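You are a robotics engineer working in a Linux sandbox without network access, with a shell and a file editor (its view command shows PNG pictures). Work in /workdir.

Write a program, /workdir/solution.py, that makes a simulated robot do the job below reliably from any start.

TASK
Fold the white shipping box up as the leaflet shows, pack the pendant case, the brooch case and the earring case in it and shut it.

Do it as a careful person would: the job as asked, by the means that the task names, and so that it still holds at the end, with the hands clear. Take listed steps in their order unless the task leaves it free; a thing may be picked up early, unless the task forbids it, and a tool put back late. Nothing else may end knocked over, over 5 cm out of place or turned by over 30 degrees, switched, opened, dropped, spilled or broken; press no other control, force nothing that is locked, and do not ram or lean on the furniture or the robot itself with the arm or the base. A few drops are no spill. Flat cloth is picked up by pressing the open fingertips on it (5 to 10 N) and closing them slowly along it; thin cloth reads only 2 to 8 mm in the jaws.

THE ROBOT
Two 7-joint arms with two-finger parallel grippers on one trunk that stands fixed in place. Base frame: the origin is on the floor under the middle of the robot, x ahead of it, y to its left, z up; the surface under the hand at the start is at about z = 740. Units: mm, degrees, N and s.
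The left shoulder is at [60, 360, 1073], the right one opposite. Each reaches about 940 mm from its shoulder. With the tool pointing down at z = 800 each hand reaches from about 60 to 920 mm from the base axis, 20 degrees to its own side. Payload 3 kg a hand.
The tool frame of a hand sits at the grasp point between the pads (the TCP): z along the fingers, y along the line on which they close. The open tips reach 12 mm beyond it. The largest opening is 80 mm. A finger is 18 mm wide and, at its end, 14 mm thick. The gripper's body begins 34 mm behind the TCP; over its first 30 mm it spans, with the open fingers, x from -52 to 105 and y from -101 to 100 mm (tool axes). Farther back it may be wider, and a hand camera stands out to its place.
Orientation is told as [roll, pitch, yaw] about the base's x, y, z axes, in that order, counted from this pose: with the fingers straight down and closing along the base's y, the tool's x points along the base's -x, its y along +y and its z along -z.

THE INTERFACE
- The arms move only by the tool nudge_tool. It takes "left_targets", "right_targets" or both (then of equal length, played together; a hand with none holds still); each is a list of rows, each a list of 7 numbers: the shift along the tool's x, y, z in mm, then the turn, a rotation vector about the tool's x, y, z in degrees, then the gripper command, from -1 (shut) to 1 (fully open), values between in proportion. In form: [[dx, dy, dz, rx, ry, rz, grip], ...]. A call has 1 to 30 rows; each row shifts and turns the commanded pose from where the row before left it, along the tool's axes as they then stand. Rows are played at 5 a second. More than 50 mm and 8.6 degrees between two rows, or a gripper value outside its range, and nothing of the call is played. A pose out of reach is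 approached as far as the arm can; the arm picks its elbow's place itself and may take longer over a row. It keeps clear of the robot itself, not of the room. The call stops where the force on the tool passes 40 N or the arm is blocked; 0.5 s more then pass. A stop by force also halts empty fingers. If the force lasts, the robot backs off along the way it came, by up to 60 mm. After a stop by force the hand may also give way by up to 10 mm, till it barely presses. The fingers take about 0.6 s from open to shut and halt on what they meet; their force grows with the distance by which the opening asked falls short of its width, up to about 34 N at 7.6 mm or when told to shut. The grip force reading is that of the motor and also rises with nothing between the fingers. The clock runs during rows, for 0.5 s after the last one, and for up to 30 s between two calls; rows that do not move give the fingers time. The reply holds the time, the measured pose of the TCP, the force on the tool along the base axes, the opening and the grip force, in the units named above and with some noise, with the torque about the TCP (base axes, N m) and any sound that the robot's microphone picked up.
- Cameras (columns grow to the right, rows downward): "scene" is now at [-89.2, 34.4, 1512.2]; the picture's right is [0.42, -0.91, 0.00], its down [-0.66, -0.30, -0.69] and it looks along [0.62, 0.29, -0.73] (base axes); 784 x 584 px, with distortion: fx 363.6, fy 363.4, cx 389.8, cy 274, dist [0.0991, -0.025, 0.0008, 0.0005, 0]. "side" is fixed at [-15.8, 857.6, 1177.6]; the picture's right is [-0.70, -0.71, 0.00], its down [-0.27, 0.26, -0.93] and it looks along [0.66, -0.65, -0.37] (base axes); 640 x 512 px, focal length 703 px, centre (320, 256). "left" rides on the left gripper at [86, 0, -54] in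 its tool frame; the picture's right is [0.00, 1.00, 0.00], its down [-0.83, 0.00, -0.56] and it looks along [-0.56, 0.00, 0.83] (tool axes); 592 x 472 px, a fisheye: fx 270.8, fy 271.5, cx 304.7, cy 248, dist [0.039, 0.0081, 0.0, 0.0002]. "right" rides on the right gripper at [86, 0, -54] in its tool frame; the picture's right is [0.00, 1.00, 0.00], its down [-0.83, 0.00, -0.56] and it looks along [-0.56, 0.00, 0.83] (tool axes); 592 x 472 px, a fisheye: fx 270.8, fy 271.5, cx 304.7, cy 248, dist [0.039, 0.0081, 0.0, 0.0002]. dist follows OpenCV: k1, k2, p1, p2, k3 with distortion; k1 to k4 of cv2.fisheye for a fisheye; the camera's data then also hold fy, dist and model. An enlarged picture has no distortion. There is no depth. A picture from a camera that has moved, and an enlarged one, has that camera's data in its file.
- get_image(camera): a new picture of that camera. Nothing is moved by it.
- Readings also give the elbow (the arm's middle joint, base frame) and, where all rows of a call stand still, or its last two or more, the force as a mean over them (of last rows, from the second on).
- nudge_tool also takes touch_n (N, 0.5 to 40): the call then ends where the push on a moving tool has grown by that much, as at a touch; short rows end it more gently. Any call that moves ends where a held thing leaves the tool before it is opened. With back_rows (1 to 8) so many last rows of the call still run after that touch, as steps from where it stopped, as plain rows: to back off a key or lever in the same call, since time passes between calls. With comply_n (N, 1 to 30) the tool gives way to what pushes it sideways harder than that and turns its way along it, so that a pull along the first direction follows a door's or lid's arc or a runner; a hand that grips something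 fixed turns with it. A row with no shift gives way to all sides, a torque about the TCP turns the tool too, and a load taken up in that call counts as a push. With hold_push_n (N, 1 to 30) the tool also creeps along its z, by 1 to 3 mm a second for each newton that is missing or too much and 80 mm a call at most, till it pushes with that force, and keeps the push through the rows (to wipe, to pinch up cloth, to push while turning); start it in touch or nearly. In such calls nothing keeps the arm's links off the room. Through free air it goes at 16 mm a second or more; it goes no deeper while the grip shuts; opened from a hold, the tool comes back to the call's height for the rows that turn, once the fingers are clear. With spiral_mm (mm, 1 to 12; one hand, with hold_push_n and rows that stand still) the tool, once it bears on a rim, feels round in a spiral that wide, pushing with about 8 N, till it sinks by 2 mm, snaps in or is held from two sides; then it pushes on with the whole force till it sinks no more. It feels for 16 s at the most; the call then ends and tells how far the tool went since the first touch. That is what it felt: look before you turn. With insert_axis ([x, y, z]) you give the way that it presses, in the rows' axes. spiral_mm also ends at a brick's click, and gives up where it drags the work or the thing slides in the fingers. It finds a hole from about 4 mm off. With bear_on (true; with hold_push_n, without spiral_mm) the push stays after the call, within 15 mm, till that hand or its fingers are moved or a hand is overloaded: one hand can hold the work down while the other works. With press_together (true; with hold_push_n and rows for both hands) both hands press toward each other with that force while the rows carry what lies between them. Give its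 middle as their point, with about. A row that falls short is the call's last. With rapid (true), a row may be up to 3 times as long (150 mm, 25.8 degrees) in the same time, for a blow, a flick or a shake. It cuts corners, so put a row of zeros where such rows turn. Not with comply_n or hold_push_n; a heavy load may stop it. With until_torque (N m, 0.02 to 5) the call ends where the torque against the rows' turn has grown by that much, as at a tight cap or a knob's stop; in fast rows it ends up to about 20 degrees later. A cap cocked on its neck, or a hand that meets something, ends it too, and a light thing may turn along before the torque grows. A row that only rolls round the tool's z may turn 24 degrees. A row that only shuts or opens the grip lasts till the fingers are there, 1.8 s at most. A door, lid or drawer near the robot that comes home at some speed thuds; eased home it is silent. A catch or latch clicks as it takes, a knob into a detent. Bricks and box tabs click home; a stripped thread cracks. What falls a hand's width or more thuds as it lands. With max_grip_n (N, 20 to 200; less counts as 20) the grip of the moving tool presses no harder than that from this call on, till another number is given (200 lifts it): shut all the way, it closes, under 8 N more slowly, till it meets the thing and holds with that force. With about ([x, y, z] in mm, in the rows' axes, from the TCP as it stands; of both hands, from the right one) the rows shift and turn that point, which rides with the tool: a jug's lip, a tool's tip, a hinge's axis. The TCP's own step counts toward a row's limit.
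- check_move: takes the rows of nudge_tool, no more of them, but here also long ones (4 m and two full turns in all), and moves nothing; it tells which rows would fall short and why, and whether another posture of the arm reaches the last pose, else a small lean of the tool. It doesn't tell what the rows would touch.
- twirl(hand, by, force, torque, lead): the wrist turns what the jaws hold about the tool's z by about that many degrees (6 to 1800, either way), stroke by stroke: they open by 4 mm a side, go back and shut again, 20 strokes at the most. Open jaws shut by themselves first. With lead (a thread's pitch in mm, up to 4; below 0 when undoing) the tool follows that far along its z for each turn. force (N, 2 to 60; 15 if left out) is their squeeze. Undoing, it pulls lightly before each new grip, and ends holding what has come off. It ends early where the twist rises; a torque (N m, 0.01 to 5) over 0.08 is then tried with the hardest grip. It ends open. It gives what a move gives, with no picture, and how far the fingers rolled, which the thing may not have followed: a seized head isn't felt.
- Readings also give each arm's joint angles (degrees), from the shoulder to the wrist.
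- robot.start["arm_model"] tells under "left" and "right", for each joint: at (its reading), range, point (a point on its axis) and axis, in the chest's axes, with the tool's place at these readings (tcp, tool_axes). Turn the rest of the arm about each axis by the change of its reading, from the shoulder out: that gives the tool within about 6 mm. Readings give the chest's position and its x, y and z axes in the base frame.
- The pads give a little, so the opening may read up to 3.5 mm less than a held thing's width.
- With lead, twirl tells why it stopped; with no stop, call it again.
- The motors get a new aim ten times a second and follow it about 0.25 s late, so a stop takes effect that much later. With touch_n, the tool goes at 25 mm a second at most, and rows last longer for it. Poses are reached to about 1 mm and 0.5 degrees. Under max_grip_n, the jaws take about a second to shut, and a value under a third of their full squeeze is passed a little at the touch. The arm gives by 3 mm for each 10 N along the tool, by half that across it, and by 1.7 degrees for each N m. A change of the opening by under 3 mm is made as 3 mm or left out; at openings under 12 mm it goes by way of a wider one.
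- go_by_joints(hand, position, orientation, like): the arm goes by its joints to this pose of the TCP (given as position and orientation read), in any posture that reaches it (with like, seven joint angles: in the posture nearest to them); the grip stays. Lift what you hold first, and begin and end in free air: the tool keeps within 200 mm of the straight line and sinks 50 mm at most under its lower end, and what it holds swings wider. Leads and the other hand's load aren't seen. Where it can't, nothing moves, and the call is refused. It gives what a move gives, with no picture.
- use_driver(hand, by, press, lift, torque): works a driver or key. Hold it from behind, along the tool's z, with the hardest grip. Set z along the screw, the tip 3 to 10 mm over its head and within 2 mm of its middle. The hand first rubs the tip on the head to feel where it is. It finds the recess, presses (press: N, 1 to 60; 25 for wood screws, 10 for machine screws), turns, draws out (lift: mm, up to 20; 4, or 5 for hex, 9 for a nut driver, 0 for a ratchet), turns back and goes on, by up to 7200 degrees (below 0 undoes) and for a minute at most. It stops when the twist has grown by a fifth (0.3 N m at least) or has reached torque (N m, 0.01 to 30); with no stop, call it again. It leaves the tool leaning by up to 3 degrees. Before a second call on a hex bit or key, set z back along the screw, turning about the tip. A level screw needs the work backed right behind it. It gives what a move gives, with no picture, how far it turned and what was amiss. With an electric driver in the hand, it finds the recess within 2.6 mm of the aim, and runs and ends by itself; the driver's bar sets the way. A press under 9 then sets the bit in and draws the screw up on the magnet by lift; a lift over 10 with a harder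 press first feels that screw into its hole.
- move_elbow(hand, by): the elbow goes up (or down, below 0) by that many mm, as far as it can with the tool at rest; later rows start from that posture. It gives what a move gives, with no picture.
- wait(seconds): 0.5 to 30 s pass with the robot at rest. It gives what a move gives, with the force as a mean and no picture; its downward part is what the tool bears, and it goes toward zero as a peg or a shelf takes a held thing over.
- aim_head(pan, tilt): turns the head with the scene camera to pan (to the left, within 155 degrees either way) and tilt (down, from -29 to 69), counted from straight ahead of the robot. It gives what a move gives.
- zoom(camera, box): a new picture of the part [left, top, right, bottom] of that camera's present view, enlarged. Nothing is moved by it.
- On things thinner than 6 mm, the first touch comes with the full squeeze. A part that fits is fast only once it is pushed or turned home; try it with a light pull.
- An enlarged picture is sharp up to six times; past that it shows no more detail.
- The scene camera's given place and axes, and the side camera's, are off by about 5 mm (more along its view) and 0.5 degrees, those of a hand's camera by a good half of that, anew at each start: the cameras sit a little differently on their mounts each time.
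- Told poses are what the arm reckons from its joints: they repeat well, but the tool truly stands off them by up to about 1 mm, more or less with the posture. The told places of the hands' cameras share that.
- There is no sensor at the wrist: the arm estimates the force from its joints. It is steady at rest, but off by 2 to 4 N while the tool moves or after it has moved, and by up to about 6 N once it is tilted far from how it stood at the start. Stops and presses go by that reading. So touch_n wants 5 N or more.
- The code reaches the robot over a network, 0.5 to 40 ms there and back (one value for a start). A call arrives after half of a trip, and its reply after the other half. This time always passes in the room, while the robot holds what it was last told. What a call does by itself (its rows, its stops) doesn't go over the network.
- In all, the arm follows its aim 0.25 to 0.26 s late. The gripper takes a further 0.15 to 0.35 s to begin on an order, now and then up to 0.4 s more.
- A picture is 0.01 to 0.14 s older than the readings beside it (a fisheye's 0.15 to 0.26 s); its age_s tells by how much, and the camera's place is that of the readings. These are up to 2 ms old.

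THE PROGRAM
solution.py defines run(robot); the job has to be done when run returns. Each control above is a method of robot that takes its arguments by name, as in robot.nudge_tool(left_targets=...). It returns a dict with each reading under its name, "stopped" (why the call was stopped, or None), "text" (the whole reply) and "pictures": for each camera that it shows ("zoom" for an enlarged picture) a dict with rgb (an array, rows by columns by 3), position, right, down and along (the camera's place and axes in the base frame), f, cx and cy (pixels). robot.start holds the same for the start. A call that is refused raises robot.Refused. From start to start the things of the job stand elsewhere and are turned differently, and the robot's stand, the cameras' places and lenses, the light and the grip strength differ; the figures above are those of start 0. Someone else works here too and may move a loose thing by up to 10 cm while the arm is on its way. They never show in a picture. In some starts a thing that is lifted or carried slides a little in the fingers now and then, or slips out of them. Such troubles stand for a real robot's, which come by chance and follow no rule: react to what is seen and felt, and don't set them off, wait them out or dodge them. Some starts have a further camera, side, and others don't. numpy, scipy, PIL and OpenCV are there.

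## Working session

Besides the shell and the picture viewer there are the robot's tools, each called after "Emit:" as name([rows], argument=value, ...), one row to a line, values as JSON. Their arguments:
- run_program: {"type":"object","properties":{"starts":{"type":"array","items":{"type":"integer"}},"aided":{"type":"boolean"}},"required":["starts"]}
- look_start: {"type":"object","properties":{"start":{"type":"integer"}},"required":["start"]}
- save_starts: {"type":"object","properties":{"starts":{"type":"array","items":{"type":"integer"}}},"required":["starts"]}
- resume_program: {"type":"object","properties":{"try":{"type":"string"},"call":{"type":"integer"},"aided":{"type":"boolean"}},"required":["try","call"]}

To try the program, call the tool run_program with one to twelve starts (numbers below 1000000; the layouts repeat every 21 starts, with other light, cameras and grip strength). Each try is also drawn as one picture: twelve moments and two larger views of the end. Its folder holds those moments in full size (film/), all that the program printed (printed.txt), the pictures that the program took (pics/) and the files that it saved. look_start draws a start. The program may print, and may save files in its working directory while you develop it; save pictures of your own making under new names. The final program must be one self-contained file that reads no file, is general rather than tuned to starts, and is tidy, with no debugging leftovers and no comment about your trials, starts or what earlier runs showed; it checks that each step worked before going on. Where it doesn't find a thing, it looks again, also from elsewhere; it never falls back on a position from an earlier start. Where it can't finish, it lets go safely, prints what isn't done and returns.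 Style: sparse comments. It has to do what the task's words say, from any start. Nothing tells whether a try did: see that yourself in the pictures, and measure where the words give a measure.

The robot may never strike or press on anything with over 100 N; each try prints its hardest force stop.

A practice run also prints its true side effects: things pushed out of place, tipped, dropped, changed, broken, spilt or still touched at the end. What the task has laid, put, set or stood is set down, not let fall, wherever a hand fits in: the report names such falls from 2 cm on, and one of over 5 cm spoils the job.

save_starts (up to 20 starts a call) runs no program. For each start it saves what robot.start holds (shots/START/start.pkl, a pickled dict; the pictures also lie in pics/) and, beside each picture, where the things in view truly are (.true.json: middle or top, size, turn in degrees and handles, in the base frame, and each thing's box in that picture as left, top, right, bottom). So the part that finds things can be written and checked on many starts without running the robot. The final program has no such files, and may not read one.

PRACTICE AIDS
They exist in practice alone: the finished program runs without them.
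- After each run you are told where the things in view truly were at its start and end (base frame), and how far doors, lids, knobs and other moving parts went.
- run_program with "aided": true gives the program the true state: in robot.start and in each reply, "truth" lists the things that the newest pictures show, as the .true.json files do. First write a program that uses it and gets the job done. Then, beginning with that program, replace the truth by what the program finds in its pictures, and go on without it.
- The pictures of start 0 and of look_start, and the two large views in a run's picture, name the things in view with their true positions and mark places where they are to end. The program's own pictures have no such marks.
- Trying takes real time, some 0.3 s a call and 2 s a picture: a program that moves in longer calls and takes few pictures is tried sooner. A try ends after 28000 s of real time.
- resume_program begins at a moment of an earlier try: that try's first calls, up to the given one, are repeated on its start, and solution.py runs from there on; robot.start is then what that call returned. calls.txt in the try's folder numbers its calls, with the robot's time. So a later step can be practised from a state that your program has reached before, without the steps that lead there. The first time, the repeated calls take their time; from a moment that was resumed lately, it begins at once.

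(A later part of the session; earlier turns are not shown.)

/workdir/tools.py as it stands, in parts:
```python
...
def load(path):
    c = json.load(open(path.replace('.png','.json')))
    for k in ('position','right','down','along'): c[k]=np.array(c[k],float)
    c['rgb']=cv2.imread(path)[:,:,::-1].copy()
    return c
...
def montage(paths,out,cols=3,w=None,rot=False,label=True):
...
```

View /workdir/v/a.png

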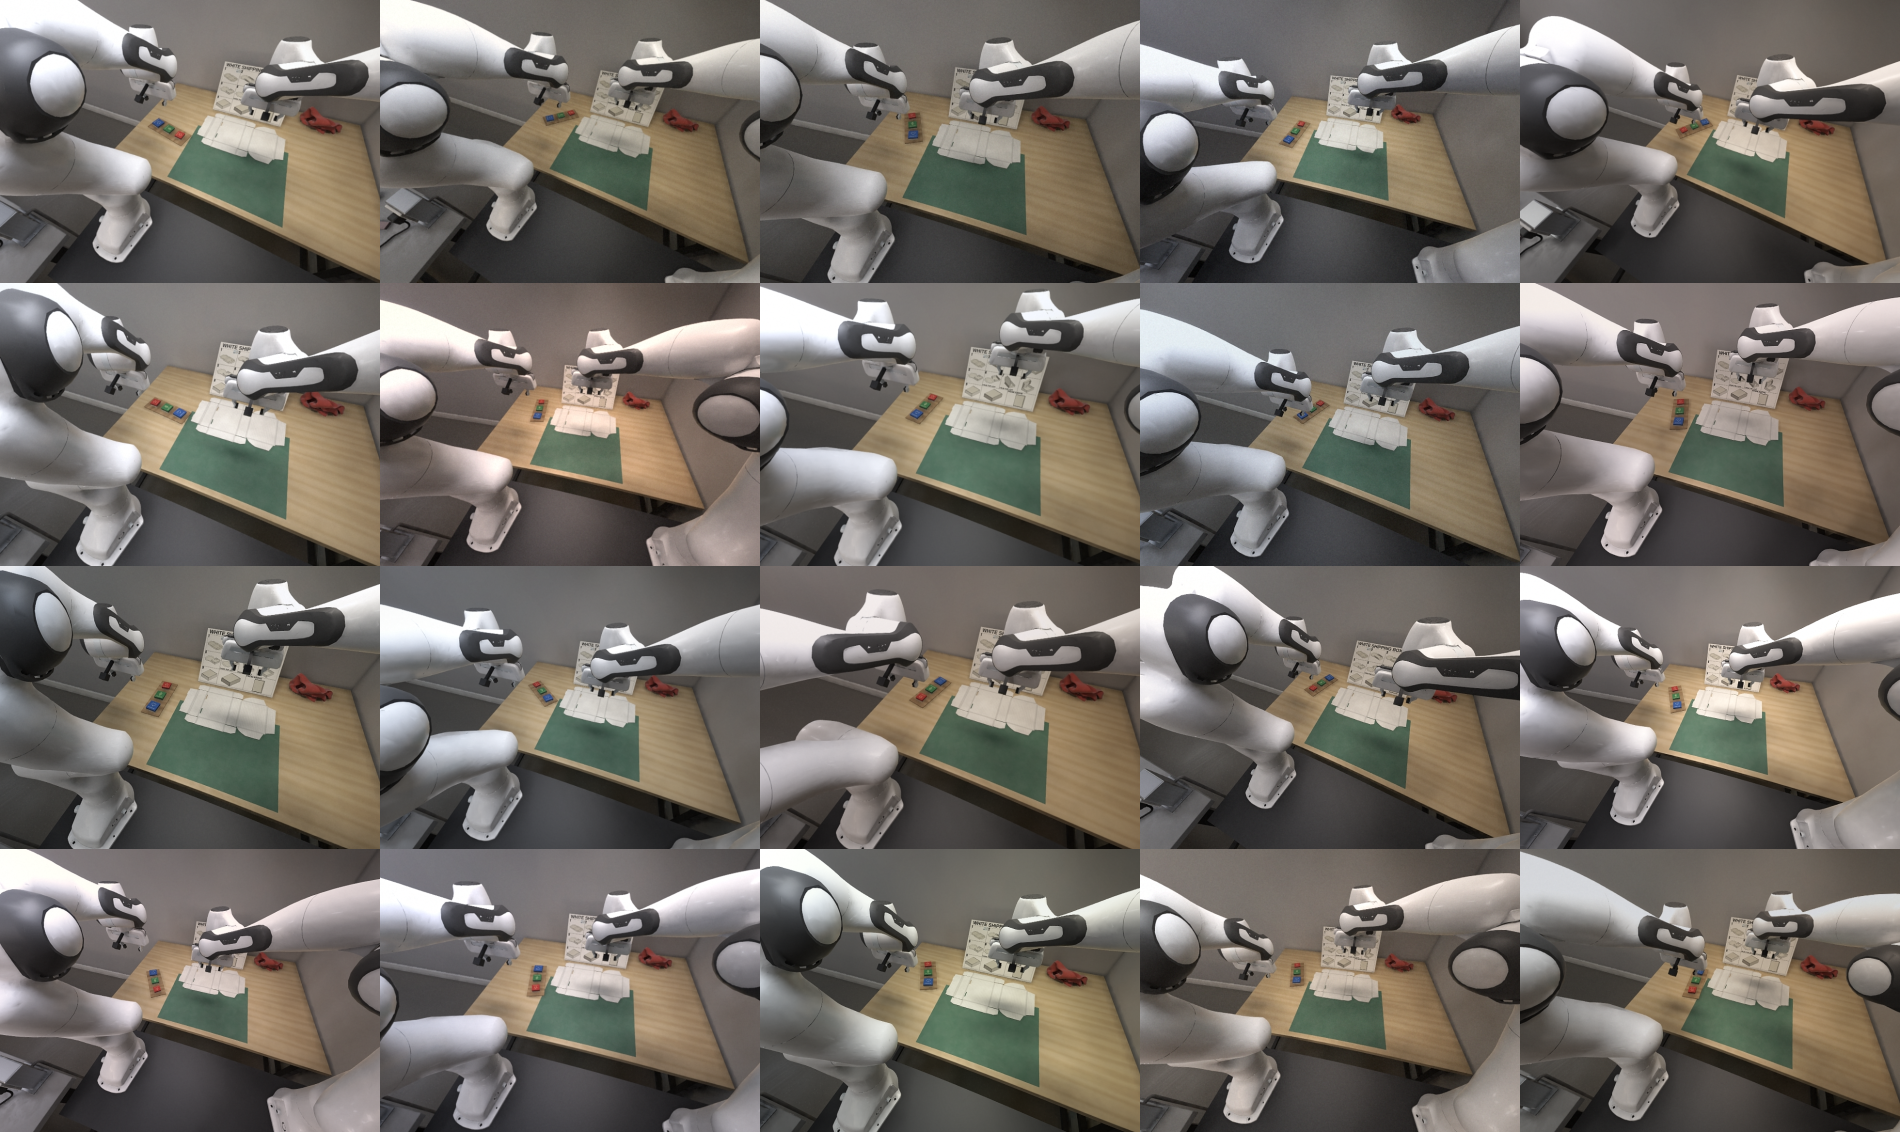

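```bash
cd /workdir; for r in 006 017; do sed -n '/^def run/,$p' runs/${r}_start0/solution.py | head -24; head -14 runs/${r}_start0/printed.txt | cut -c1-150; done; python3 -c "
import pickle; s=pickle.load(open('shots/3/start.pkl','rb')); p=s['pictures']['left']; print({k:v for k,v in p.items() if k!='rgb'}, type(p['position']))"
```

```text
def run(robot):
    t0 = time.time()
    b = Bot(robot)
    robot.aim_head(pan=0, tilt=50)
    b.go('right', [640,80,790], rpy(0,0,0), 80)
    b.go('right', [640,80,760], settle=2)
    b.go('right', [640,80,751.5], step=2, settle=3)
    for i in range(4):
        b.by('right', [-45,-30,0], step=6, settle=0)
        b.peek('drag', [550,50,760], cams=('side',))
    b.by('right', [0,0,50])
    b.go('right', [400,-200,900])
    th = b.peek('drag', [500,0,760])
    print(time.time()-t0)
3.7  r p[640.9  79.8 790.8] e[ 0.9 -0.2  0.8] 0.1 F[-0.5  1.  -0.5] w80.0 
4.8  r p[640.6  79.4 759.7] e[ 0.6 -0.6 -0.3] 0.1 F[-0.6 -0.1  0.5] w80.0 
6.9  r p[641.   79.9 755.6] e[ 1.  -0.1  4.1] 0.1 F[-3.1 -1.7 10. ] w80.0 
9.4  r p[596.9  50.7 755.6] e[1.9 0.7 4.1] 0.3 F[3.4 3.5 5.9] w79.9 
   PEEK drag ([641.0, 104.0, 741.0], -180.0, 0) {'bawa': -0.0, 'ribaea': 0.0, 'risi': 0.0, 'li': 0.0, 'riliwi': 0.0, 'frwa': 0.0, 'rifrea': 0.0, 'leba
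12.0  r p[551.8  20.2 755.5] e[1.8 0.2 4. ] 0.4 F[3.5 3.  5.7] w79.9 
   PEEK drag ([609.0, 86.0, 742.0], -180.0, 0) {'bawa': -0.0, 'ribaea': 0.0, 'risi': 0.0, 'li': 0.0, 'riliwi': 0.0, 'frwa': 0.0, 'rifrea': 0.0, 'lebae
14.6  r p[507.2  -8.5 755.4] e[2.2 1.5 3.9] 0.4 F[4.2 3.  5.4] w79.9 
   PEEK drag ([580.0, 70.0, 742.0], -180.0, 0) {'ribaea': 0.0, 'bawa': -0.0, 'risi': 0.0, 'riliwi': 0.0, 'li': 0.0, 'rifrea': 0.0, 'frwa': 0.0, 'lebae
17.1  r p[462.  -39.2 755.7] e[2.  0.8 4.2] 0.4 F[4.3 3.  6.9] w80.0 
   PEEK drag ([545.0, 52.0, 742.0], 180.0, 0) {'ribaea': 0.0, 'bawa': -0.0, 'risi': 0.0, 'riliwi': 0.0, 'li': 0.0, 'rifrea': 0.0, 'lifl': 0.0, 'lebaea
18.0  r p[460.1 -40.9 801.7] e[ 0.1 -0.9  0.2] 0.0 F[ 0.7  1.6 -0.9] w80.0 
20.1  r p[ 399.8 -200.4  900.3] e[-0.2 -0.4  0.3] 0.2 F[-0.4  0.8 -0.6] w80.0 
   PEEK drag ([545.0, 51.0, 742.0], 180.0, 0) {'riliwi': 0.0, 'lifl': 0.0, 'ribaea': 0.0, 'li': -0.0, 'bawa': 0.0, 'risi': 0.0, 'leliwi': 0.0, 'lebaea
def run(robot):
    j = Job(robot); b = j.b
    j.locate('start')
    j.park('right', 90)
    j.hold('left', 0, 30, 90, rot('x', -42), push=15)
    b.by('left', (-60, -70, 0), step=10)
    j.rise('left', 60)
    j.raise_sides()
   PEEK start ([545.0, 51.0, 742.0], 180.0, 0) {'riliwi': 0.0, 'lifl': 0.0, 'ribaea': 0.0, 'li': -0.0, 'bawa': 0.0, 'risi': 0.0, 'leliwi': 0.0, 'lebae
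21.4  r p[ 399.8 -200.5  980.2] e[-0.1 -0.1 -0.4] 0.1 F[-0.2  1.   0.4] w80.0 
24.3  r p[ 429.9 -330.   979.7] e[-0.1  0.  -0.9] 0.3 F[-1.3  1.3  0.4] w80.0 
27.6  l p[544.3  80.6 870.2] e[-0.7 -0.4 -0.4] 0.3 F[1.7 1.5 0.6] w80.0 
29.1  l p[544.8  81.4 766.2] e[-0.2  0.4  0.4] 0.1 F[ 0.2 -0.2  0.1] w80.0 
30.7 hold l p[544.3  81.3 757.8] e[-0.7  0.3  5.5] 0.1 F[-3.   1.3 18.5] w80.0 
33.2  l p[487.4  14.8 758.2] e[2.5 3.8 5.9] 0.3 F[ 5.4  9.2 15.8] w79.8 
34.1  l p[484.6  11.  799.6] e[-0.3 -0.1 -1. ] 0.2 F[2.  0.2 0.9] w80.0 
   PEEK before ([502.0, -7.0, 742.0], -175.0, 0) {'frwa': 0.0, 'wato': 0.0, 'risi': 0.0, 'bawa': -0.0, 'rifrea': 0.0, 'inwa': 0.0, 'lesi': 0.0, 'ribae
35.3  l p[483.6  10.7 870.1] e[-1.3 -0.4 -0.5] 0.3 F[ 1.8  1.1 -0.5] w80.0 
36.0  l p[511.4  18.7 870.6] e[-0.4 -0.2  0.1] 0.3 F[-0.8  1.1  1.2] w80.0 
37.5  l p[511.2  18.6 765.4] e[-0.5 -0.4 -0.5] 0.2 F[1.7 3.2 1.2] w80.0 
39.0 hold l p[511.2  18.8 758. ] e[-0.5 -0.1  7.5] 0.3 F[-3.7  1.7 22.6] w80.0 
41.9  r p[338.2 -46.2 870.5] e[ 1.4  0.3 -0.1] 0.4 F[-1.2  0.5 -0.5] w0.0 
{'position': array([ 288.8,  481.8, 1082.1]), 'right': array([ 8.0e-04,  1.0e+00, -1.5e-03]), 'down': array([8.266e-01, 1.000e-04, 5.629e-01]), 'along': array([ 0.5629, -0.0017, -0.8266]), 'f': 270.8, 'cx': 304.7, 'cy': 248.0, 'fy': 271.5, 'dist': array([0.039 , 0.0081, 0.    , 0.0002]), 'model': 'fisheye', 'age_s': 0.162} <class 'numpy.ndarray'>
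```

```bash
cd /workdir; mkdir -p old; mv src/* old/; cat > src/a_geo.py <<'EOF'
"""Folds the shipping box, packs the three cases and shuts the lid.

Places on the box are (u, v, z) in mm from the middle of its base: v toward the front wall,
u away from the robot. A hand's attitude is a yaw, then a lean about u (positive: hand toward -v).
"""
import re
from collections import namedtuple

import cv2
import numpy as np
from scipy.spatial.transform import Rotation

HANDS = ('left', 'right')
TIP = 12.0          # fingertips beyond the TCP
FINGER = 13.5       # thickness of a fingertip
STIFFNESS = 2.7     # N for each mm that the arm gives
CARD = 1.5          # half the card's thickness
TABLE = 740.0


class Trouble(Exception):
    """A move or a step went wrong and may be tried again."""


class Unfinished(Exception):
    """The job cannot go on."""


def vec(*a):
    return np.array(a, float)


def sin(deg):
    return np.sin(np.radians(deg))


def cos(deg):
    return np.cos(np.radians(deg))


def unit(a):
    return a / (np.linalg.norm(a, axis=-1, keepdims=True) + 1e-12)


def turn(rotvec):
    return Rotation.from_rotvec(rotvec, degrees=True).as_matrix()


def turn_of(R):
    return Rotation.from_matrix(R).as_rotvec(degrees=True)


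def wrap(deg, period=360):
    return (deg + period / 2) % period - period / 2


UP = vec(0, 0, 1)
DOWNWARD = np.diag([-1.0, 1.0, -1.0])


def attitude(yaw, lean=0):
    return turn([lean, 0, 0]) @ turn([0, 0, yaw]) @ DOWNWARD

EOF
cat > src/b_arms.py <<'EOF'

Pose = namedtuple('Pose', 'p R width', defaults=(None, None))


class Arms:
    """Absolute poses in the base frame on top of the robot's relative rows."""

    def __init__(self, robot):
        self.robot = robot
        self.reply = robot.start
        self.aim = {h: self.pose(h) for h in HANDS}
        self.readings = dict.fromkeys(HANDS, 0)
        self.pressing = {}

    def pose(self, hand):
        R = Rotation.from_euler('xyz', self.reply[hand + '_orientation'], degrees=True).as_matrix()
        width = float(np.clip(self.reply[hand + '_grip_width'], 0, 80))
        return Pose(vec(*self.reply[hand + '_position']), R @ DOWNWARD, width)

    def force(self, hand):
        return vec(*self.reply[hand + '_contact_force'])

    def wait(self, seconds):
        self.reply = self.robot.wait(seconds=seconds)

    def tuck_elbow(self, hand):
        outward = self.reply[hand + '_elbow'][1] * (1 if hand == 'left' else -1)
        if outward > 375:
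            try:
                self.reply = self.robot.move_elbow(hand=hand, by=120)
            except self.robot.Refused:
                pass

    def _rows(self, paths, step, angle):
        """The rows through each hand's poses, and the pose after each row."""
        rows, poses = {h: [] for h in paths}, {h: [] for h in paths}
        now = {h: self.aim[h] for h in paths}
        for goals in zip(*paths.values()):
            goal = {h: Pose(*(a if b is None else b for a, b in zip(now[h], g))) for h, g in zip(paths, goals)}
            swing = {h: turn_of(now[h].R.T @ goal[h].R) for h in paths}
            length = max(max(np.linalg.norm(goal[h].p - now[h].p) / step, np.linalg.norm(swing[h]) / angle)
                         for h in paths)
            n = max(1, int(np.ceil(length - 1e-6)))
            for h in paths:
                first = now[h]
                for part in np.arange(1, n + 1) / n:
                    p, R, _ = now[h]
                    shift = np.round(R.T @ (first.p + (goal[h].p - first.p) * part - p), 1)
                    twist = np.round(turn_of(R.T @ first.R @ turn(swing[h] * part)), 1)
                    width = first.width + (goal[h].width - first.width) * part
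                    now[h] = Pose(p + R @ shift, R @ turn(twist), width)
                    rows[h].append([float(x) for x in (*shift, *twist, np.clip(width / 40 - 1, -1, 1))])
                    poses[h].append(now[h])
        return rows, poses

    def _trim(self, hand):
        """In free air the reading tells where the aim stands."""
        self.readings[hand] += 1
        gain = max(1 / self.readings[hand], 0.35)
        aim, real = self.aim[hand], self.pose(hand)
        self.aim[hand] = Pose(aim.p + gain * (real.p - aim.p), aim.R @ turn(gain * turn_of(aim.R.T @ real.R)), aim.width)

    def _take_stop(self):
        """A stop sets both aims to the measured poses, so a holding hand has to press anew."""
        for hand in HANDS:
            self.aim[hand] = self.pose(hand)._replace(width=self.aim[hand].width)
            self.readings[hand] = 0
        for hand, pose in list(self.pressing.items()):
            self.play({hand: [pose]}, step=2.5)
            self.pressing[hand] = pose

    def play(self, paths, step=30, angle=6, settle=0, free=False, carrying=False, resumes=6, **options):
        """Moves through poses (None keeps a value). Tells whether a touch that was asked for ended the move."""
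        for hand in paths:
            self.pressing.pop(hand, None)
        rows, poses = self._rows(paths, step, angle)
        for h in paths:
            rows[h] += [[0.0] * 6 + rows[h][-1][6:]] * settle
            poses[h] += poses[h][-1:] * settle
        count = len(rows[h])
        for first in range(0, count, 30):
            self.reply = self.robot.nudge_tool(**{h + '_targets': rows[h][first:first + 30] for h in paths}, **options)
            why = self.reply['stopped']
            row = re.search(r'row (\d+)', why or '')
            last = min(first + (int(row.group(1)) if row else 1 if why else 30), count) - 1
            for h in paths:
                self.aim[h] = poses[h][last]
            if why:
                self._take_stop()
                # card that passes between shut fingers is reported as a lost grip
                if 'left the tool' in why and resumes and not carrying:
                    rest = {h: poses[h][last:] for h in paths}
                    return self.play(rest, min(step * 1.1, 48), min(angle * 1.1, 8.3), 0, free, False, resumes - 1, **options)
                if 'touch_n' in options and 'touch' in why:
                    return True
                raise Trouble(why)
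            if 'out of reach' in self.reply['text']:
                self._take_stop()
                raise Trouble('a pose is out of reach')
        if free:
            for hand in paths:
                self._trim(hand)
        return False

EOF
cat > src/c_sight.py <<'EOF'

Panel = namedtuple('Panel', 'parent hinge out outline')


def both_ways(half):
    return half + [(-u, v) for u, v in reversed(half)]


def make_panels():
    """The die cut: each panel's parent, a point of its crease, the way it runs from there, and its outline."""
    panels = {
        'base': Panel(None, None, None, both_ways([(96.5, -71.5), (96.5, 71.5)])),
        'front': Panel('base', (0, 72), (0, 1), both_ways([(96.5, 72), (96.5, 120)])),
        'rim': Panel('front', (0, 120), (0, 1), both_ways([(92, 120), (92, 126)])),
        'inner': Panel('rim', (0, 126), (0, 1), both_ways([(91, 126), (88, 173)])),
        'back': Panel('base', (0, -72), (0, -1), both_ways([(96.5, -72), (96.5, -120)])),
        'lid': Panel('back', (0, -120), (0, -1), both_ways([(92, -120), (92, -253)])),
        'flap': Panel('lid', (0, -253), (0, -1), both_ways([(87, -253), (87, -279), (75, -291)])),
    }
    wing = [(0, 3), (7, 4), (15, 9), (23, 18), (31, 31), (39, 47), (39, 108), (0, 123)]
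    ear = [(3, 0), (3, 55), (35, 55), (46, 35), (46, 0)]
    for k, side in ((-1, 'near'), (1, 'far')):
        panels[side + ' side'] = Panel('base', (k * 97, 0), (k, 0),
                                       [(k * 97, -70), (k * 145, -70), (k * 145, 70), (k * 97, 70)])
        panels[side + ' wing'] = Panel('lid', (k * 92, -120), (k, 0), [(k * (92 + d), -120 - s) for d, s in wing])
        for m, end in ((1, 'front'), (-1, 'back')):
            panels[f'{side} {end} ear'] = Panel(side + ' side', (k * 97, m * 68), (0, m),
                                                [(k * (97 + a), m * (68 + r)) for a, r in ear])
    return panels

EOF
cat > mk.sh <<'EOF'
cat src/a_geo.py src/b_arms.py src/c_sight.py src/d_job.py > final.py
if [ "$1" = final ]; then cp final.py solution.py; else cat final.py src/dev.py exp.py > solution.py; fi
EOF
cat > src/d_job.py <<'EOF'
EOF
cat > src/dev.py <<'EOF'
EOF
cat > exp.py <<'EOF'
def run(robot):
    import time, pickle
    t0 = time.time()
    a = Arms(robot)
    robot.aim_head(pan=15, tilt=45)
    def both(l, r, **k): a.play({'left': [l], 'right': [r]}, **k)
    def snap(tag):
        out = None
        for h in HANDS:
            r = robot.get_image(camera=h)
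            for t in r.get('truth', []):
                if t['name'] == 'white shipping box': out = t
        print(tag, out and (out['centre'], out['yaw']), a.pose('left').p, a.pose('right').p, round(time.time()-t0))
        return out
    both(Pose(vec(450, 400, 1000), attitude(0), 80), Pose(vec(450, -250, 1000), attitude(0), 80), step=45, settle=2, free=True)
    robot.get_image(camera='scene')
    both(Pose(vec(560, 270, 930)), Pose(vec(560, -30, 930)), step=45, settle=2, free=True)
    b = snap('first')
    for it in range(3):
        C = vec(*b['centre'][:2], 740.6); A = turn([0, 0, b['yaw']+180])
        d = vec(500, 40, 740.6) - C
        if np.linalg.norm(d) < 6: break
        g = [vec(0, 95, 0), vec(0, -185, 0)]
        p = [C + A @ x for x in g]; q = [C + d + x for x in g]
        both(*[Pose(x + UP*21) for x in p], settle=1, free=True)
        both(*[Pose(x + UP*11) for x in p], step=2, settle=2)
        print('press', a.pose('left').p, a.pose('right').p, a.force('left'), a.force('right'))
        q = [x + (y-x)*1.3 for x, y in zip(p, q)]
        both(*[Pose(x + UP*11) for x in q], step=10, settle=1)
        both(*[Pose(x + UP*30) for x in q], step=5)
        both(Pose(vec(490, 190, 930)), Pose(vec(490, -110, 930)), step=45, settle=2, free=True)
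        b = snap('drag')
    both(Pose(vec(500, 230, 930), attitude(-90)), Pose(vec(500, -150, 930), attitude(90)), step=45, angle=8, settle=2, free=True); snap('y90')
    both(Pose(vec(500, 200, 930), attitude(-180)), Pose(vec(500, -120, 930), attitude(180)), step=45, angle=8, settle=2, free=True); snap('y180')
    print(a.reply['left_elbow'], a.reply['right_elbow'])
    robot.zoom(camera='right', box=[150, 120, 450, 360]); robot.zoom(camera='left', box=[150, 120, 450, 360])
EOF
sh mk.sh
```

```text
(no output)
```

Emit:
run_program(starts=[2,6,19], aided=true)

```text
start 2: the program ran to its end; ended at 24 s after 21 calls; force stops 0; side effects: none; picture: runs/056_start2/film.png
truly, at the start (base frame, mm): white shipping box middle [620.0, 120.0, 741.0], turned -180.0 degrees; pendant case middle [561.0, 415.0, 756.0], turned -69.0 degrees; white shipping box inside top [620.0, 118.0, 743.0], turned -180.0 degrees; brooch case middle [637.0, 452.0, 756.0], turned -64.0 degrees; earring case middle [712.0, 489.0, 756.0], turned -59.0 degrees; white shipping box right back ear middle [500.0, 24.0, 741.0], turned to 0.0 degrees (shut 90.0, open 0.0); white shipping box right side middle [499.0, 120.0, 741.0], turned to 0.0 degrees (shut 90.0, open 0.0); white shipping box right lid wing middle [510.0, -70.0, 741.0], turned to 0.0 degrees (shut 90.0, open 0.0); order board middle [637.0, 452.0, 743.0], turned -64.0 degrees; white shipping box back wall middle [620.0, 24.0, 741.0], turned to -0.0 degrees (shut 90.0, open 0.0); white shipping box lid middle [620.0, -67.0, 741.0], turned to 0.0 degrees (shut 90.0, open 0.0); white shipping box right front ear middle [499.0, 217.0, 741.0], turned to -0.0 degrees (shut 90.0, open 0.0); white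 shipping box inner wall middle [620.0, 270.0, 741.0], turned to 0.0 degrees (shut 90.0, open 0.0); white shipping box wall top middle [620.0, 243.0, 741.0], turned to -0.0 degrees (shut 90.0, open 0.0); white shipping box front wall middle [620.0, 215.0, 741.0], turned to -0.0 degrees (shut 90.0, open 0.0); white shipping box lid flap middle [620.0, -153.0, 741.0], turned to 0.0 degrees (shut 90.0, open 0.0)
truly, at the end (base frame, mm): white shipping box middle [502.0, 45.0, 742.0], turned -180.0 degrees; pendant case middle [561.0, 415.0, 756.0], turned -69.0 degrees; white shipping box inside top [502.0, 44.0, 743.0], turned -180.0 degrees; brooch case middle [637.0, 452.0, 756.0], turned -64.0 degrees; earring case middle [712.0, 489.0, 756.0], turned -59.0 degrees; white shipping box inner wall middle [501.0, 195.0, 742.0], turned to 0.0 degrees (shut 90.0, open 0.0); white shipping box lid middle [503.0, -141.0, 741.0], turned to 0.0 degrees (shut 90.0, open 0.0); white shipping box wall top middle [501.0, 169.0, 742.0], turned to 0.1 degrees (shut 90.0, open 0.0); white shipping box front wall middle [501.0, 141.0, 742.0], turned to 0.0 degrees (shut 90.0, open 0.0); white shipping box back wall middle [503.0, -50.0, 741.0], turned to -0.0 degrees (shut 90.0, open 0.0); white shipping box lid flap middle [504.0, -227.0, 742.0], turned to 0.0 degrees (shut 90.0, open 0.0); white shipping box right lid wing middle [393.0, -145.0, 742.0], turned to 0.1 degrees (shut 90.0, open 0.0); white shipping box left lid wing middle [613.0, -143.0, 742.0], turned to 0.0 degrees (shut 90.0, open 0.0); white shipping box right front ear middle [381.0, 142.0, 742.0], turned to 0.0 degrees (shut 90.0, open 0.0); white shipping box left front ear middle [622.0, 144.0, 742.0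], turned to 0.0 degrees (shut 90.0, open 0.0); white shipping box right back ear middle [382.0, -51.0, 742.0], turned to 0.0 degrees (shut 90.0, open 0.0)
truly, parts that move: white shipping box right back ear turns from 90 (shut) to 0 (open) degrees: 0 at the start, 0 to 0 on the way, 0 at the end; white shipping box right side turns from 90 (shut) to 0 (open) degrees: 0 at the start, 0 to 0 on the way, 0 at the end; white shipping box right lid wing turns from 90 (shut) to 0 (open) degrees: 0 at the start, 0 to 0.1 on the way, 0.1 at the end; white shipping box back wall turns from 90 (shut) to 0 (open) degrees: -0 at the start, -0 to -0 on the way, -0 at the end; white shipping box lid turns from 90 (shut) to 0 (open) degrees: 0 at the start, 0 to 0 on the way, 0 at the end; white shipping box right front ear turns from 90 (shut) to 0 (open) degrees: -0 at the start, -0 to -0 on the way, 0 at the end; white shipping box inner wall turns from 90 (shut) to 0 (open) degrees: 0 at the start, 0 to 0 on the way, 0 at the end; white shipping box wall top turns from 90 (shut) to 0 (open) degrees: -0 at the start, -0 to 0.1 on the way, 0.1 at the end
first ([620.0, 120.0, 741.0], -180.0) [560.2 269.8 929.9] [559.8 -30.1 930.1] 6
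press [619.4 215.2 755.1] [619.7 -64.7 755.4] [-5.1  3.5  8.9] [-3.8 -2.6  8.8]
drag ([502.0, 45.0, 742.0], -180.0) [490.  190.3 930.1] [ 489.7 -110.3  930.2] 25
y90 ([502.0, 45.0, 742.0], -180.0) [499.7 230.1 930.7] [ 500.5 -149.7  929.9] 29
y180 ([502.0, 45.0, 742.0], -180.0) [500.2 200.1 930.3] [ 499.9 -120.5  930.2] 33
[135.0, 331.9, 1389.9] [154.2, -310.9, 1381.9]

start 6: the program ran to its end; ended at 26 s after 21 calls; force stops 0; side effects: none; picture: runs/056_start6/film.png
truly, at the start (base frame, mm): white shipping box middle [670.0, 120.0, 741.0], turned -180.0 degrees; pendant case middle [628.0, 403.0, 756.0], turned -86.0 degrees; white shipping box inside top [670.0, 118.0, 743.0], turned -180.0 degrees; brooch case middle [712.0, 417.0, 756.0], turned -80.0 degrees; earring case middle [794.0, 431.0, 756.0], turned -75.0 degrees; white shipping box right back ear middle [550.0, 25.0, 741.0], turned to 0.0 degrees (shut 90.0, open 0.0); white shipping box right side middle [549.0, 120.0, 741.0], turned to 0.0 degrees (shut 90.0, open 0.0); white shipping box right lid wing middle [560.0, -69.0, 741.0], turned to 0.0 degrees (shut 90.0, open 0.0); white shipping box back wall middle [670.0, 24.0, 741.0], turned to -0.0 degrees (shut 90.0, open 0.0); white shipping box lid middle [670.0, -66.0, 741.0], turned to 0.0 degrees (shut 90.0, open 0.0); white shipping box right front ear middle [549.0, 217.0, 741.0], turned to -0.0 degrees (shut 90.0, open 0.0); white shipping box front wall middle [670.0, 216.0, 741.0], turned to -0.0 degrees (shut 90.0, open 0.0); white shipping box lid flap middle [670.0, -152.0, 741.0], turned to 0.0 degrees (shut 90.0, open 0.0); order board middle [712.0, 417.0, 743.0], turned -80.0 degrees; white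 shipping box inner wall middle [670.0, 270.0, 741.0], turned to 0.0 degrees (shut 90.0, open 0.0); white shipping box left back ear middle [790.0, 25.0, 741.0], turned to 0.0 degrees (shut 90.0, open 0.0)
truly, at the end (base frame, mm): white shipping box middle [500.0, 44.0, 742.0], turned -179.0 degrees; pendant case middle [628.0, 403.0, 756.0], turned -86.0 degrees; white shipping box inside top [500.0, 42.0, 743.0], turned -179.0 degrees; brooch case middle [712.0, 417.0, 756.0], turned -80.0 degrees; earring case middle [794.0, 431.0, 756.0], turned -75.0 degrees; white shipping box inner wall middle [498.0, 194.0, 742.0], turned to 0.0 degrees (shut 90.0, open 0.0); white shipping box lid middle [503.0, -142.0, 742.0], turned to -0.0 degrees (shut 90.0, open 0.0); white shipping box wall top middle [498.0, 167.0, 742.0], turned to 0.1 degrees (shut 90.0, open 0.0); white shipping box front wall middle [499.0, 140.0, 742.0], turned to 0.0 degrees (shut 90.0, open 0.0); white shipping box back wall middle [501.0, -52.0, 742.0], turned to 0.0 degrees (shut 90.0, open 0.0); white shipping box lid flap middle [504.0, -228.0, 742.0], turned to 0.0 degrees (shut 90.0, open 0.0); white shipping box right lid wing middle [393.0, -147.0, 742.0], turned to 0.0 degrees (shut 90.0, open 0.0); white shipping box left lid wing middle [613.0, -144.0, 742.0], turned to 0.1 degrees (shut 90.0, open 0.0); white shipping box left front ear middle [619.0, 143.0, 742.0], turned to 0.0 degrees (shut 90.0, open 0.0); white shipping box right front ear middle [378.0, 140.0, 742.0], turned to 0.0 degrees (shut 90.0, open 0.0); white shipping box right back ear middle [381.0, -53.0, 742.0], turned to 0.0 degrees (shut 90.0, open 0.0)
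truly, parts that move: white shipping box right back ear turns from 90 (shut) to 0 (open) degrees: 0 at the start, 0 to 0 on the way, 0 at the end; white shipping box right side turns from 90 (shut) to 0 (open) degrees: 0 at the start, 0 to 0 on the way, 0 at the end; white shipping box right lid wing turns from 90 (shut) to 0 (open) degrees: 0 at the start, 0 to 0 on the way, 0 at the end; white shipping box back wall turns from 90 (shut) to 0 (open) degrees: -0 at the start, -0 to -0 on the way, 0 at the end; white shipping box lid turns from 90 (shut) to 0 (open) degrees: 0 at the start, 0 to 0 on the way, -0 at the end; white shipping box right front ear turns from 90 (shut) to 0 (open) degrees: -0 at the start, -0 to -0 on the way, 0 at the end; white shipping box front wall turns from 90 (shut) to 0 (open) degrees: -0 at the start, -0 to -0 on the way, 0 at the end; white shipping box lid flap turns from 90 (shut) to 0 (open) degrees: 0 at the start, 0 to 0 on the way, 0 at the end
first ([670.0, 120.0, 741.0], -180.0) [560.2 270.4 929.1] [560.1 -29.7 929.6] 6
press [670.6 214.7 755.9] [670.1 -64.5 755.3] [-3.6 -1.9  8. ] [-0.4 -2.7  7.7]
drag ([500.0, 44.0, 742.0], -179.0) [489.8 190.6 930.1] [ 489.8 -110.   930.5] 29
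y90 ([500.0, 44.0, 742.0], -179.0) [500.2 229.7 929.8] [ 500.3 -149.7  930.6] 33
y180 ([500.0, 44.0, 742.0], -179.0) [499.8 199.4 930.3] [ 499.6 -120.2  930.2] 37
[133.9, 333.2, 1390.0] [155.0, -312.1, 1381.8]

start 19: the program ran to its end; ended at 26 s after 21 calls; force stops 0; side effects: none; picture: runs/056_start19/film.png
truly, at the start (base frame, mm): white shipping box middle [670.0, 120.0, 741.0], turned -180.0 degrees; pendant case middle [677.0, 381.0, 756.0], turned 92.0 degrees; white shipping box inside top [670.0, 118.0, 743.0], turned -180.0 degrees; brooch case middle [593.0, 370.0, 756.0], turned 97.0 degrees; earring case middle [510.0, 360.0, 756.0], turned 102.0 degrees; white shipping box back wall middle [670.0, 24.0, 741.0], turned to -0.0 degrees (shut 90.0, open 0.0); white shipping box lid middle [670.0, -67.0, 741.0], turned to 0.0 degrees (shut 90.0, open 0.0); white shipping box left back ear middle [790.0, 24.0, 741.0], turned to 0.0 degrees (shut 90.0, open 0.0); white shipping box right back ear middle [550.0, 24.0, 741.0], turned to 0.0 degrees (shut 90.0, open 0.0); white shipping box left lid wing middle [780.0, -70.0, 741.0], turned to 0.0 degrees (shut 90.0, open 0.0); white shipping box right lid wing middle [560.0, -70.0, 741.0], turned to 0.0 degrees (shut 90.0, open 0.0); white shipping box left side middle [791.0, 120.0, 741.0], turned to 0.0 degrees (shut 90.0, open 0.0); white shipping box right side middle [549.0, 120.0, 741.0], turned to 0.0 degrees (shut 90.0, open 0.0); white shipping box lid flap middle [670.0, -153.0, 741.0], turned to 0.0 degrees (shut 90.0, open 0.0); box leaflet middle [930.0, 60.0, 873.0], turned -90.0 degrees; white shipping box front wall middle [670.0, 215.0, 741.0], turned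 to -0.0 degrees (shut 90.0, open 0.0)
truly, at the end (base frame, mm): white shipping box middle [503.0, 45.0, 742.0], turned 180.0 degrees; pendant case middle [677.0, 381.0, 756.0], turned 92.0 degrees; white shipping box inside top [503.0, 44.0, 743.0], turned 180.0 degrees; brooch case middle [593.0, 370.0, 756.0], turned 97.0 degrees; earring case middle [510.0, 360.0, 756.0], turned 102.0 degrees; white shipping box inner wall middle [504.0, 195.0, 742.0], turned to 0.0 degrees (shut 90.0, open 0.0); white shipping box lid middle [502.0, -141.0, 741.0], turned to 0.0 degrees (shut 90.0, open 0.0); white shipping box wall top middle [504.0, 168.0, 742.0], turned to 0.1 degrees (shut 90.0, open 0.0); white shipping box front wall middle [503.0, 141.0, 741.0], turned to 0.0 degrees (shut 90.0, open 0.0); white shipping box back wall middle [503.0, -51.0, 742.0], turned to -0.0 degrees (shut 90.0, open 0.0); white shipping box lid flap middle [502.0, -227.0, 742.0], turned to 0.0 degrees (shut 90.0, open 0.0); white shipping box right lid wing middle [392.0, -144.0, 742.0], turned to 0.1 degrees (shut 90.0, open 0.0); white shipping box left lid wing middle [612.0, -144.0, 742.0], turned to 0.1 degrees (shut 90.0, open 0.0); white shipping box right front ear middle [383.0, 143.0, 742.0], turned to 0.0 degrees (shut 90.0, open 0.0); white shipping box left front ear middle [624.0, 142.0, 742.0], turned to 0.0 degrees (shut 90.0, open 0.0); white shipping box right back ear middle [382.0, -49.0, 742.0], turned to 0.0 degrees (shut 90.0, open 0.0)
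truly, parts that move: white shipping box back wall turns from 90 (shut) to 0 (open) degrees: -0 at the start, -0 to -0 on the way, -0 at the end; white shipping box lid turns from 90 (shut) to 0 (open) degrees: 0 at the start, 0 to 0 on the way, 0 at the end; white shipping box left back ear turns from 90 (shut) to 0 (open) degrees: 0 at the start, 0 to 0 on the way, 0 at the end; white shipping box right back ear turns from 90 (shut) to 0 (open) degrees: 0 at the start, 0 to 0 on the way, 0 at the end; white shipping box left lid wing turns from 90 (shut) to 0 (open) degrees: 0 at the start, 0 to 0.1 on the way, 0.1 at the end; white shipping box right lid wing turns from 90 (shut) to 0 (open) degrees: 0 at the start, 0 to 0.1 on the way, 0.1 at the end; white shipping box left side turns from 90 (shut) to 0 (open) degrees: 0 at the start, 0 to 0 on the way, 0 at the end; white shipping box right side turns from 90 (shut) to 0 (open) degrees: 0 at the start, 0 to 0 on the way, 0 at the end
first ([670.0, 120.0, 741.0], -180.0) [560.4 270.  930.1] [560.2 -30.3 930. ] 6
press [670.5 215.3 755.1] [670.7 -64.8 755.2] [-0.5  1.8  5.3] [-3.5 -3.   8.1]
drag ([503.0, 45.0, 742.0], 180.0) [489.6 190.  930.5] [ 490.3 -110.6  930.3] 29
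y90 ([503.0, 45.0, 742.0], 180.0) [500.4 229.5 930. ] [ 500.3 -150.1  930.2] 33
y180 ([503.0, 45.0, 742.0], 180.0) [500.6 199.4 929.5] [ 500.  -119.5  930.1] 37
[135.0, 332.1, 1390.0] [155.9, -314.0, 1382.1]
```

```bash
cd /workdir; ls runs | tail -3; ls runs/056*/pics | grep png | tr '\n' ' '
```

```text
056_start19
056_start2
056_start6
000_left.png 000_right.png 000_scene.png 000_side.png 003_scene.png 005_left.png 006_right.png 014_left.png 015_right.png 018_left.png 019_right.png 021_left.png 022_right.png 023_zoom.png 024_zoom.png 000_left.png 000_right.png 000_scene.png 000_side.png 003_scene.png 005_left.png 006_right.png 014_left.png 015_right.png 018_left.png 019_right.png 021_left.png 022_right.png 023_zoom.png 024_zoom.png 000_left.png 000_right.png 000_scene.png 000_side.png 003_scene.png 005_left.png 006_right.png 014_left.png 015_right.png 018_left.png 019_right.png 021_left.png 022_right.png 023_zoom.png 024_zoom.png 
```

```bash
cd /workdir; python3 -c "
from tools import *
montage([f'runs/056_start6/pics/{n}.png' for n in ('003_scene','014_left','015_right','018_left','022_right','023_zoom')],'v/a.png',3,592)"
```

```text
(no output)
```

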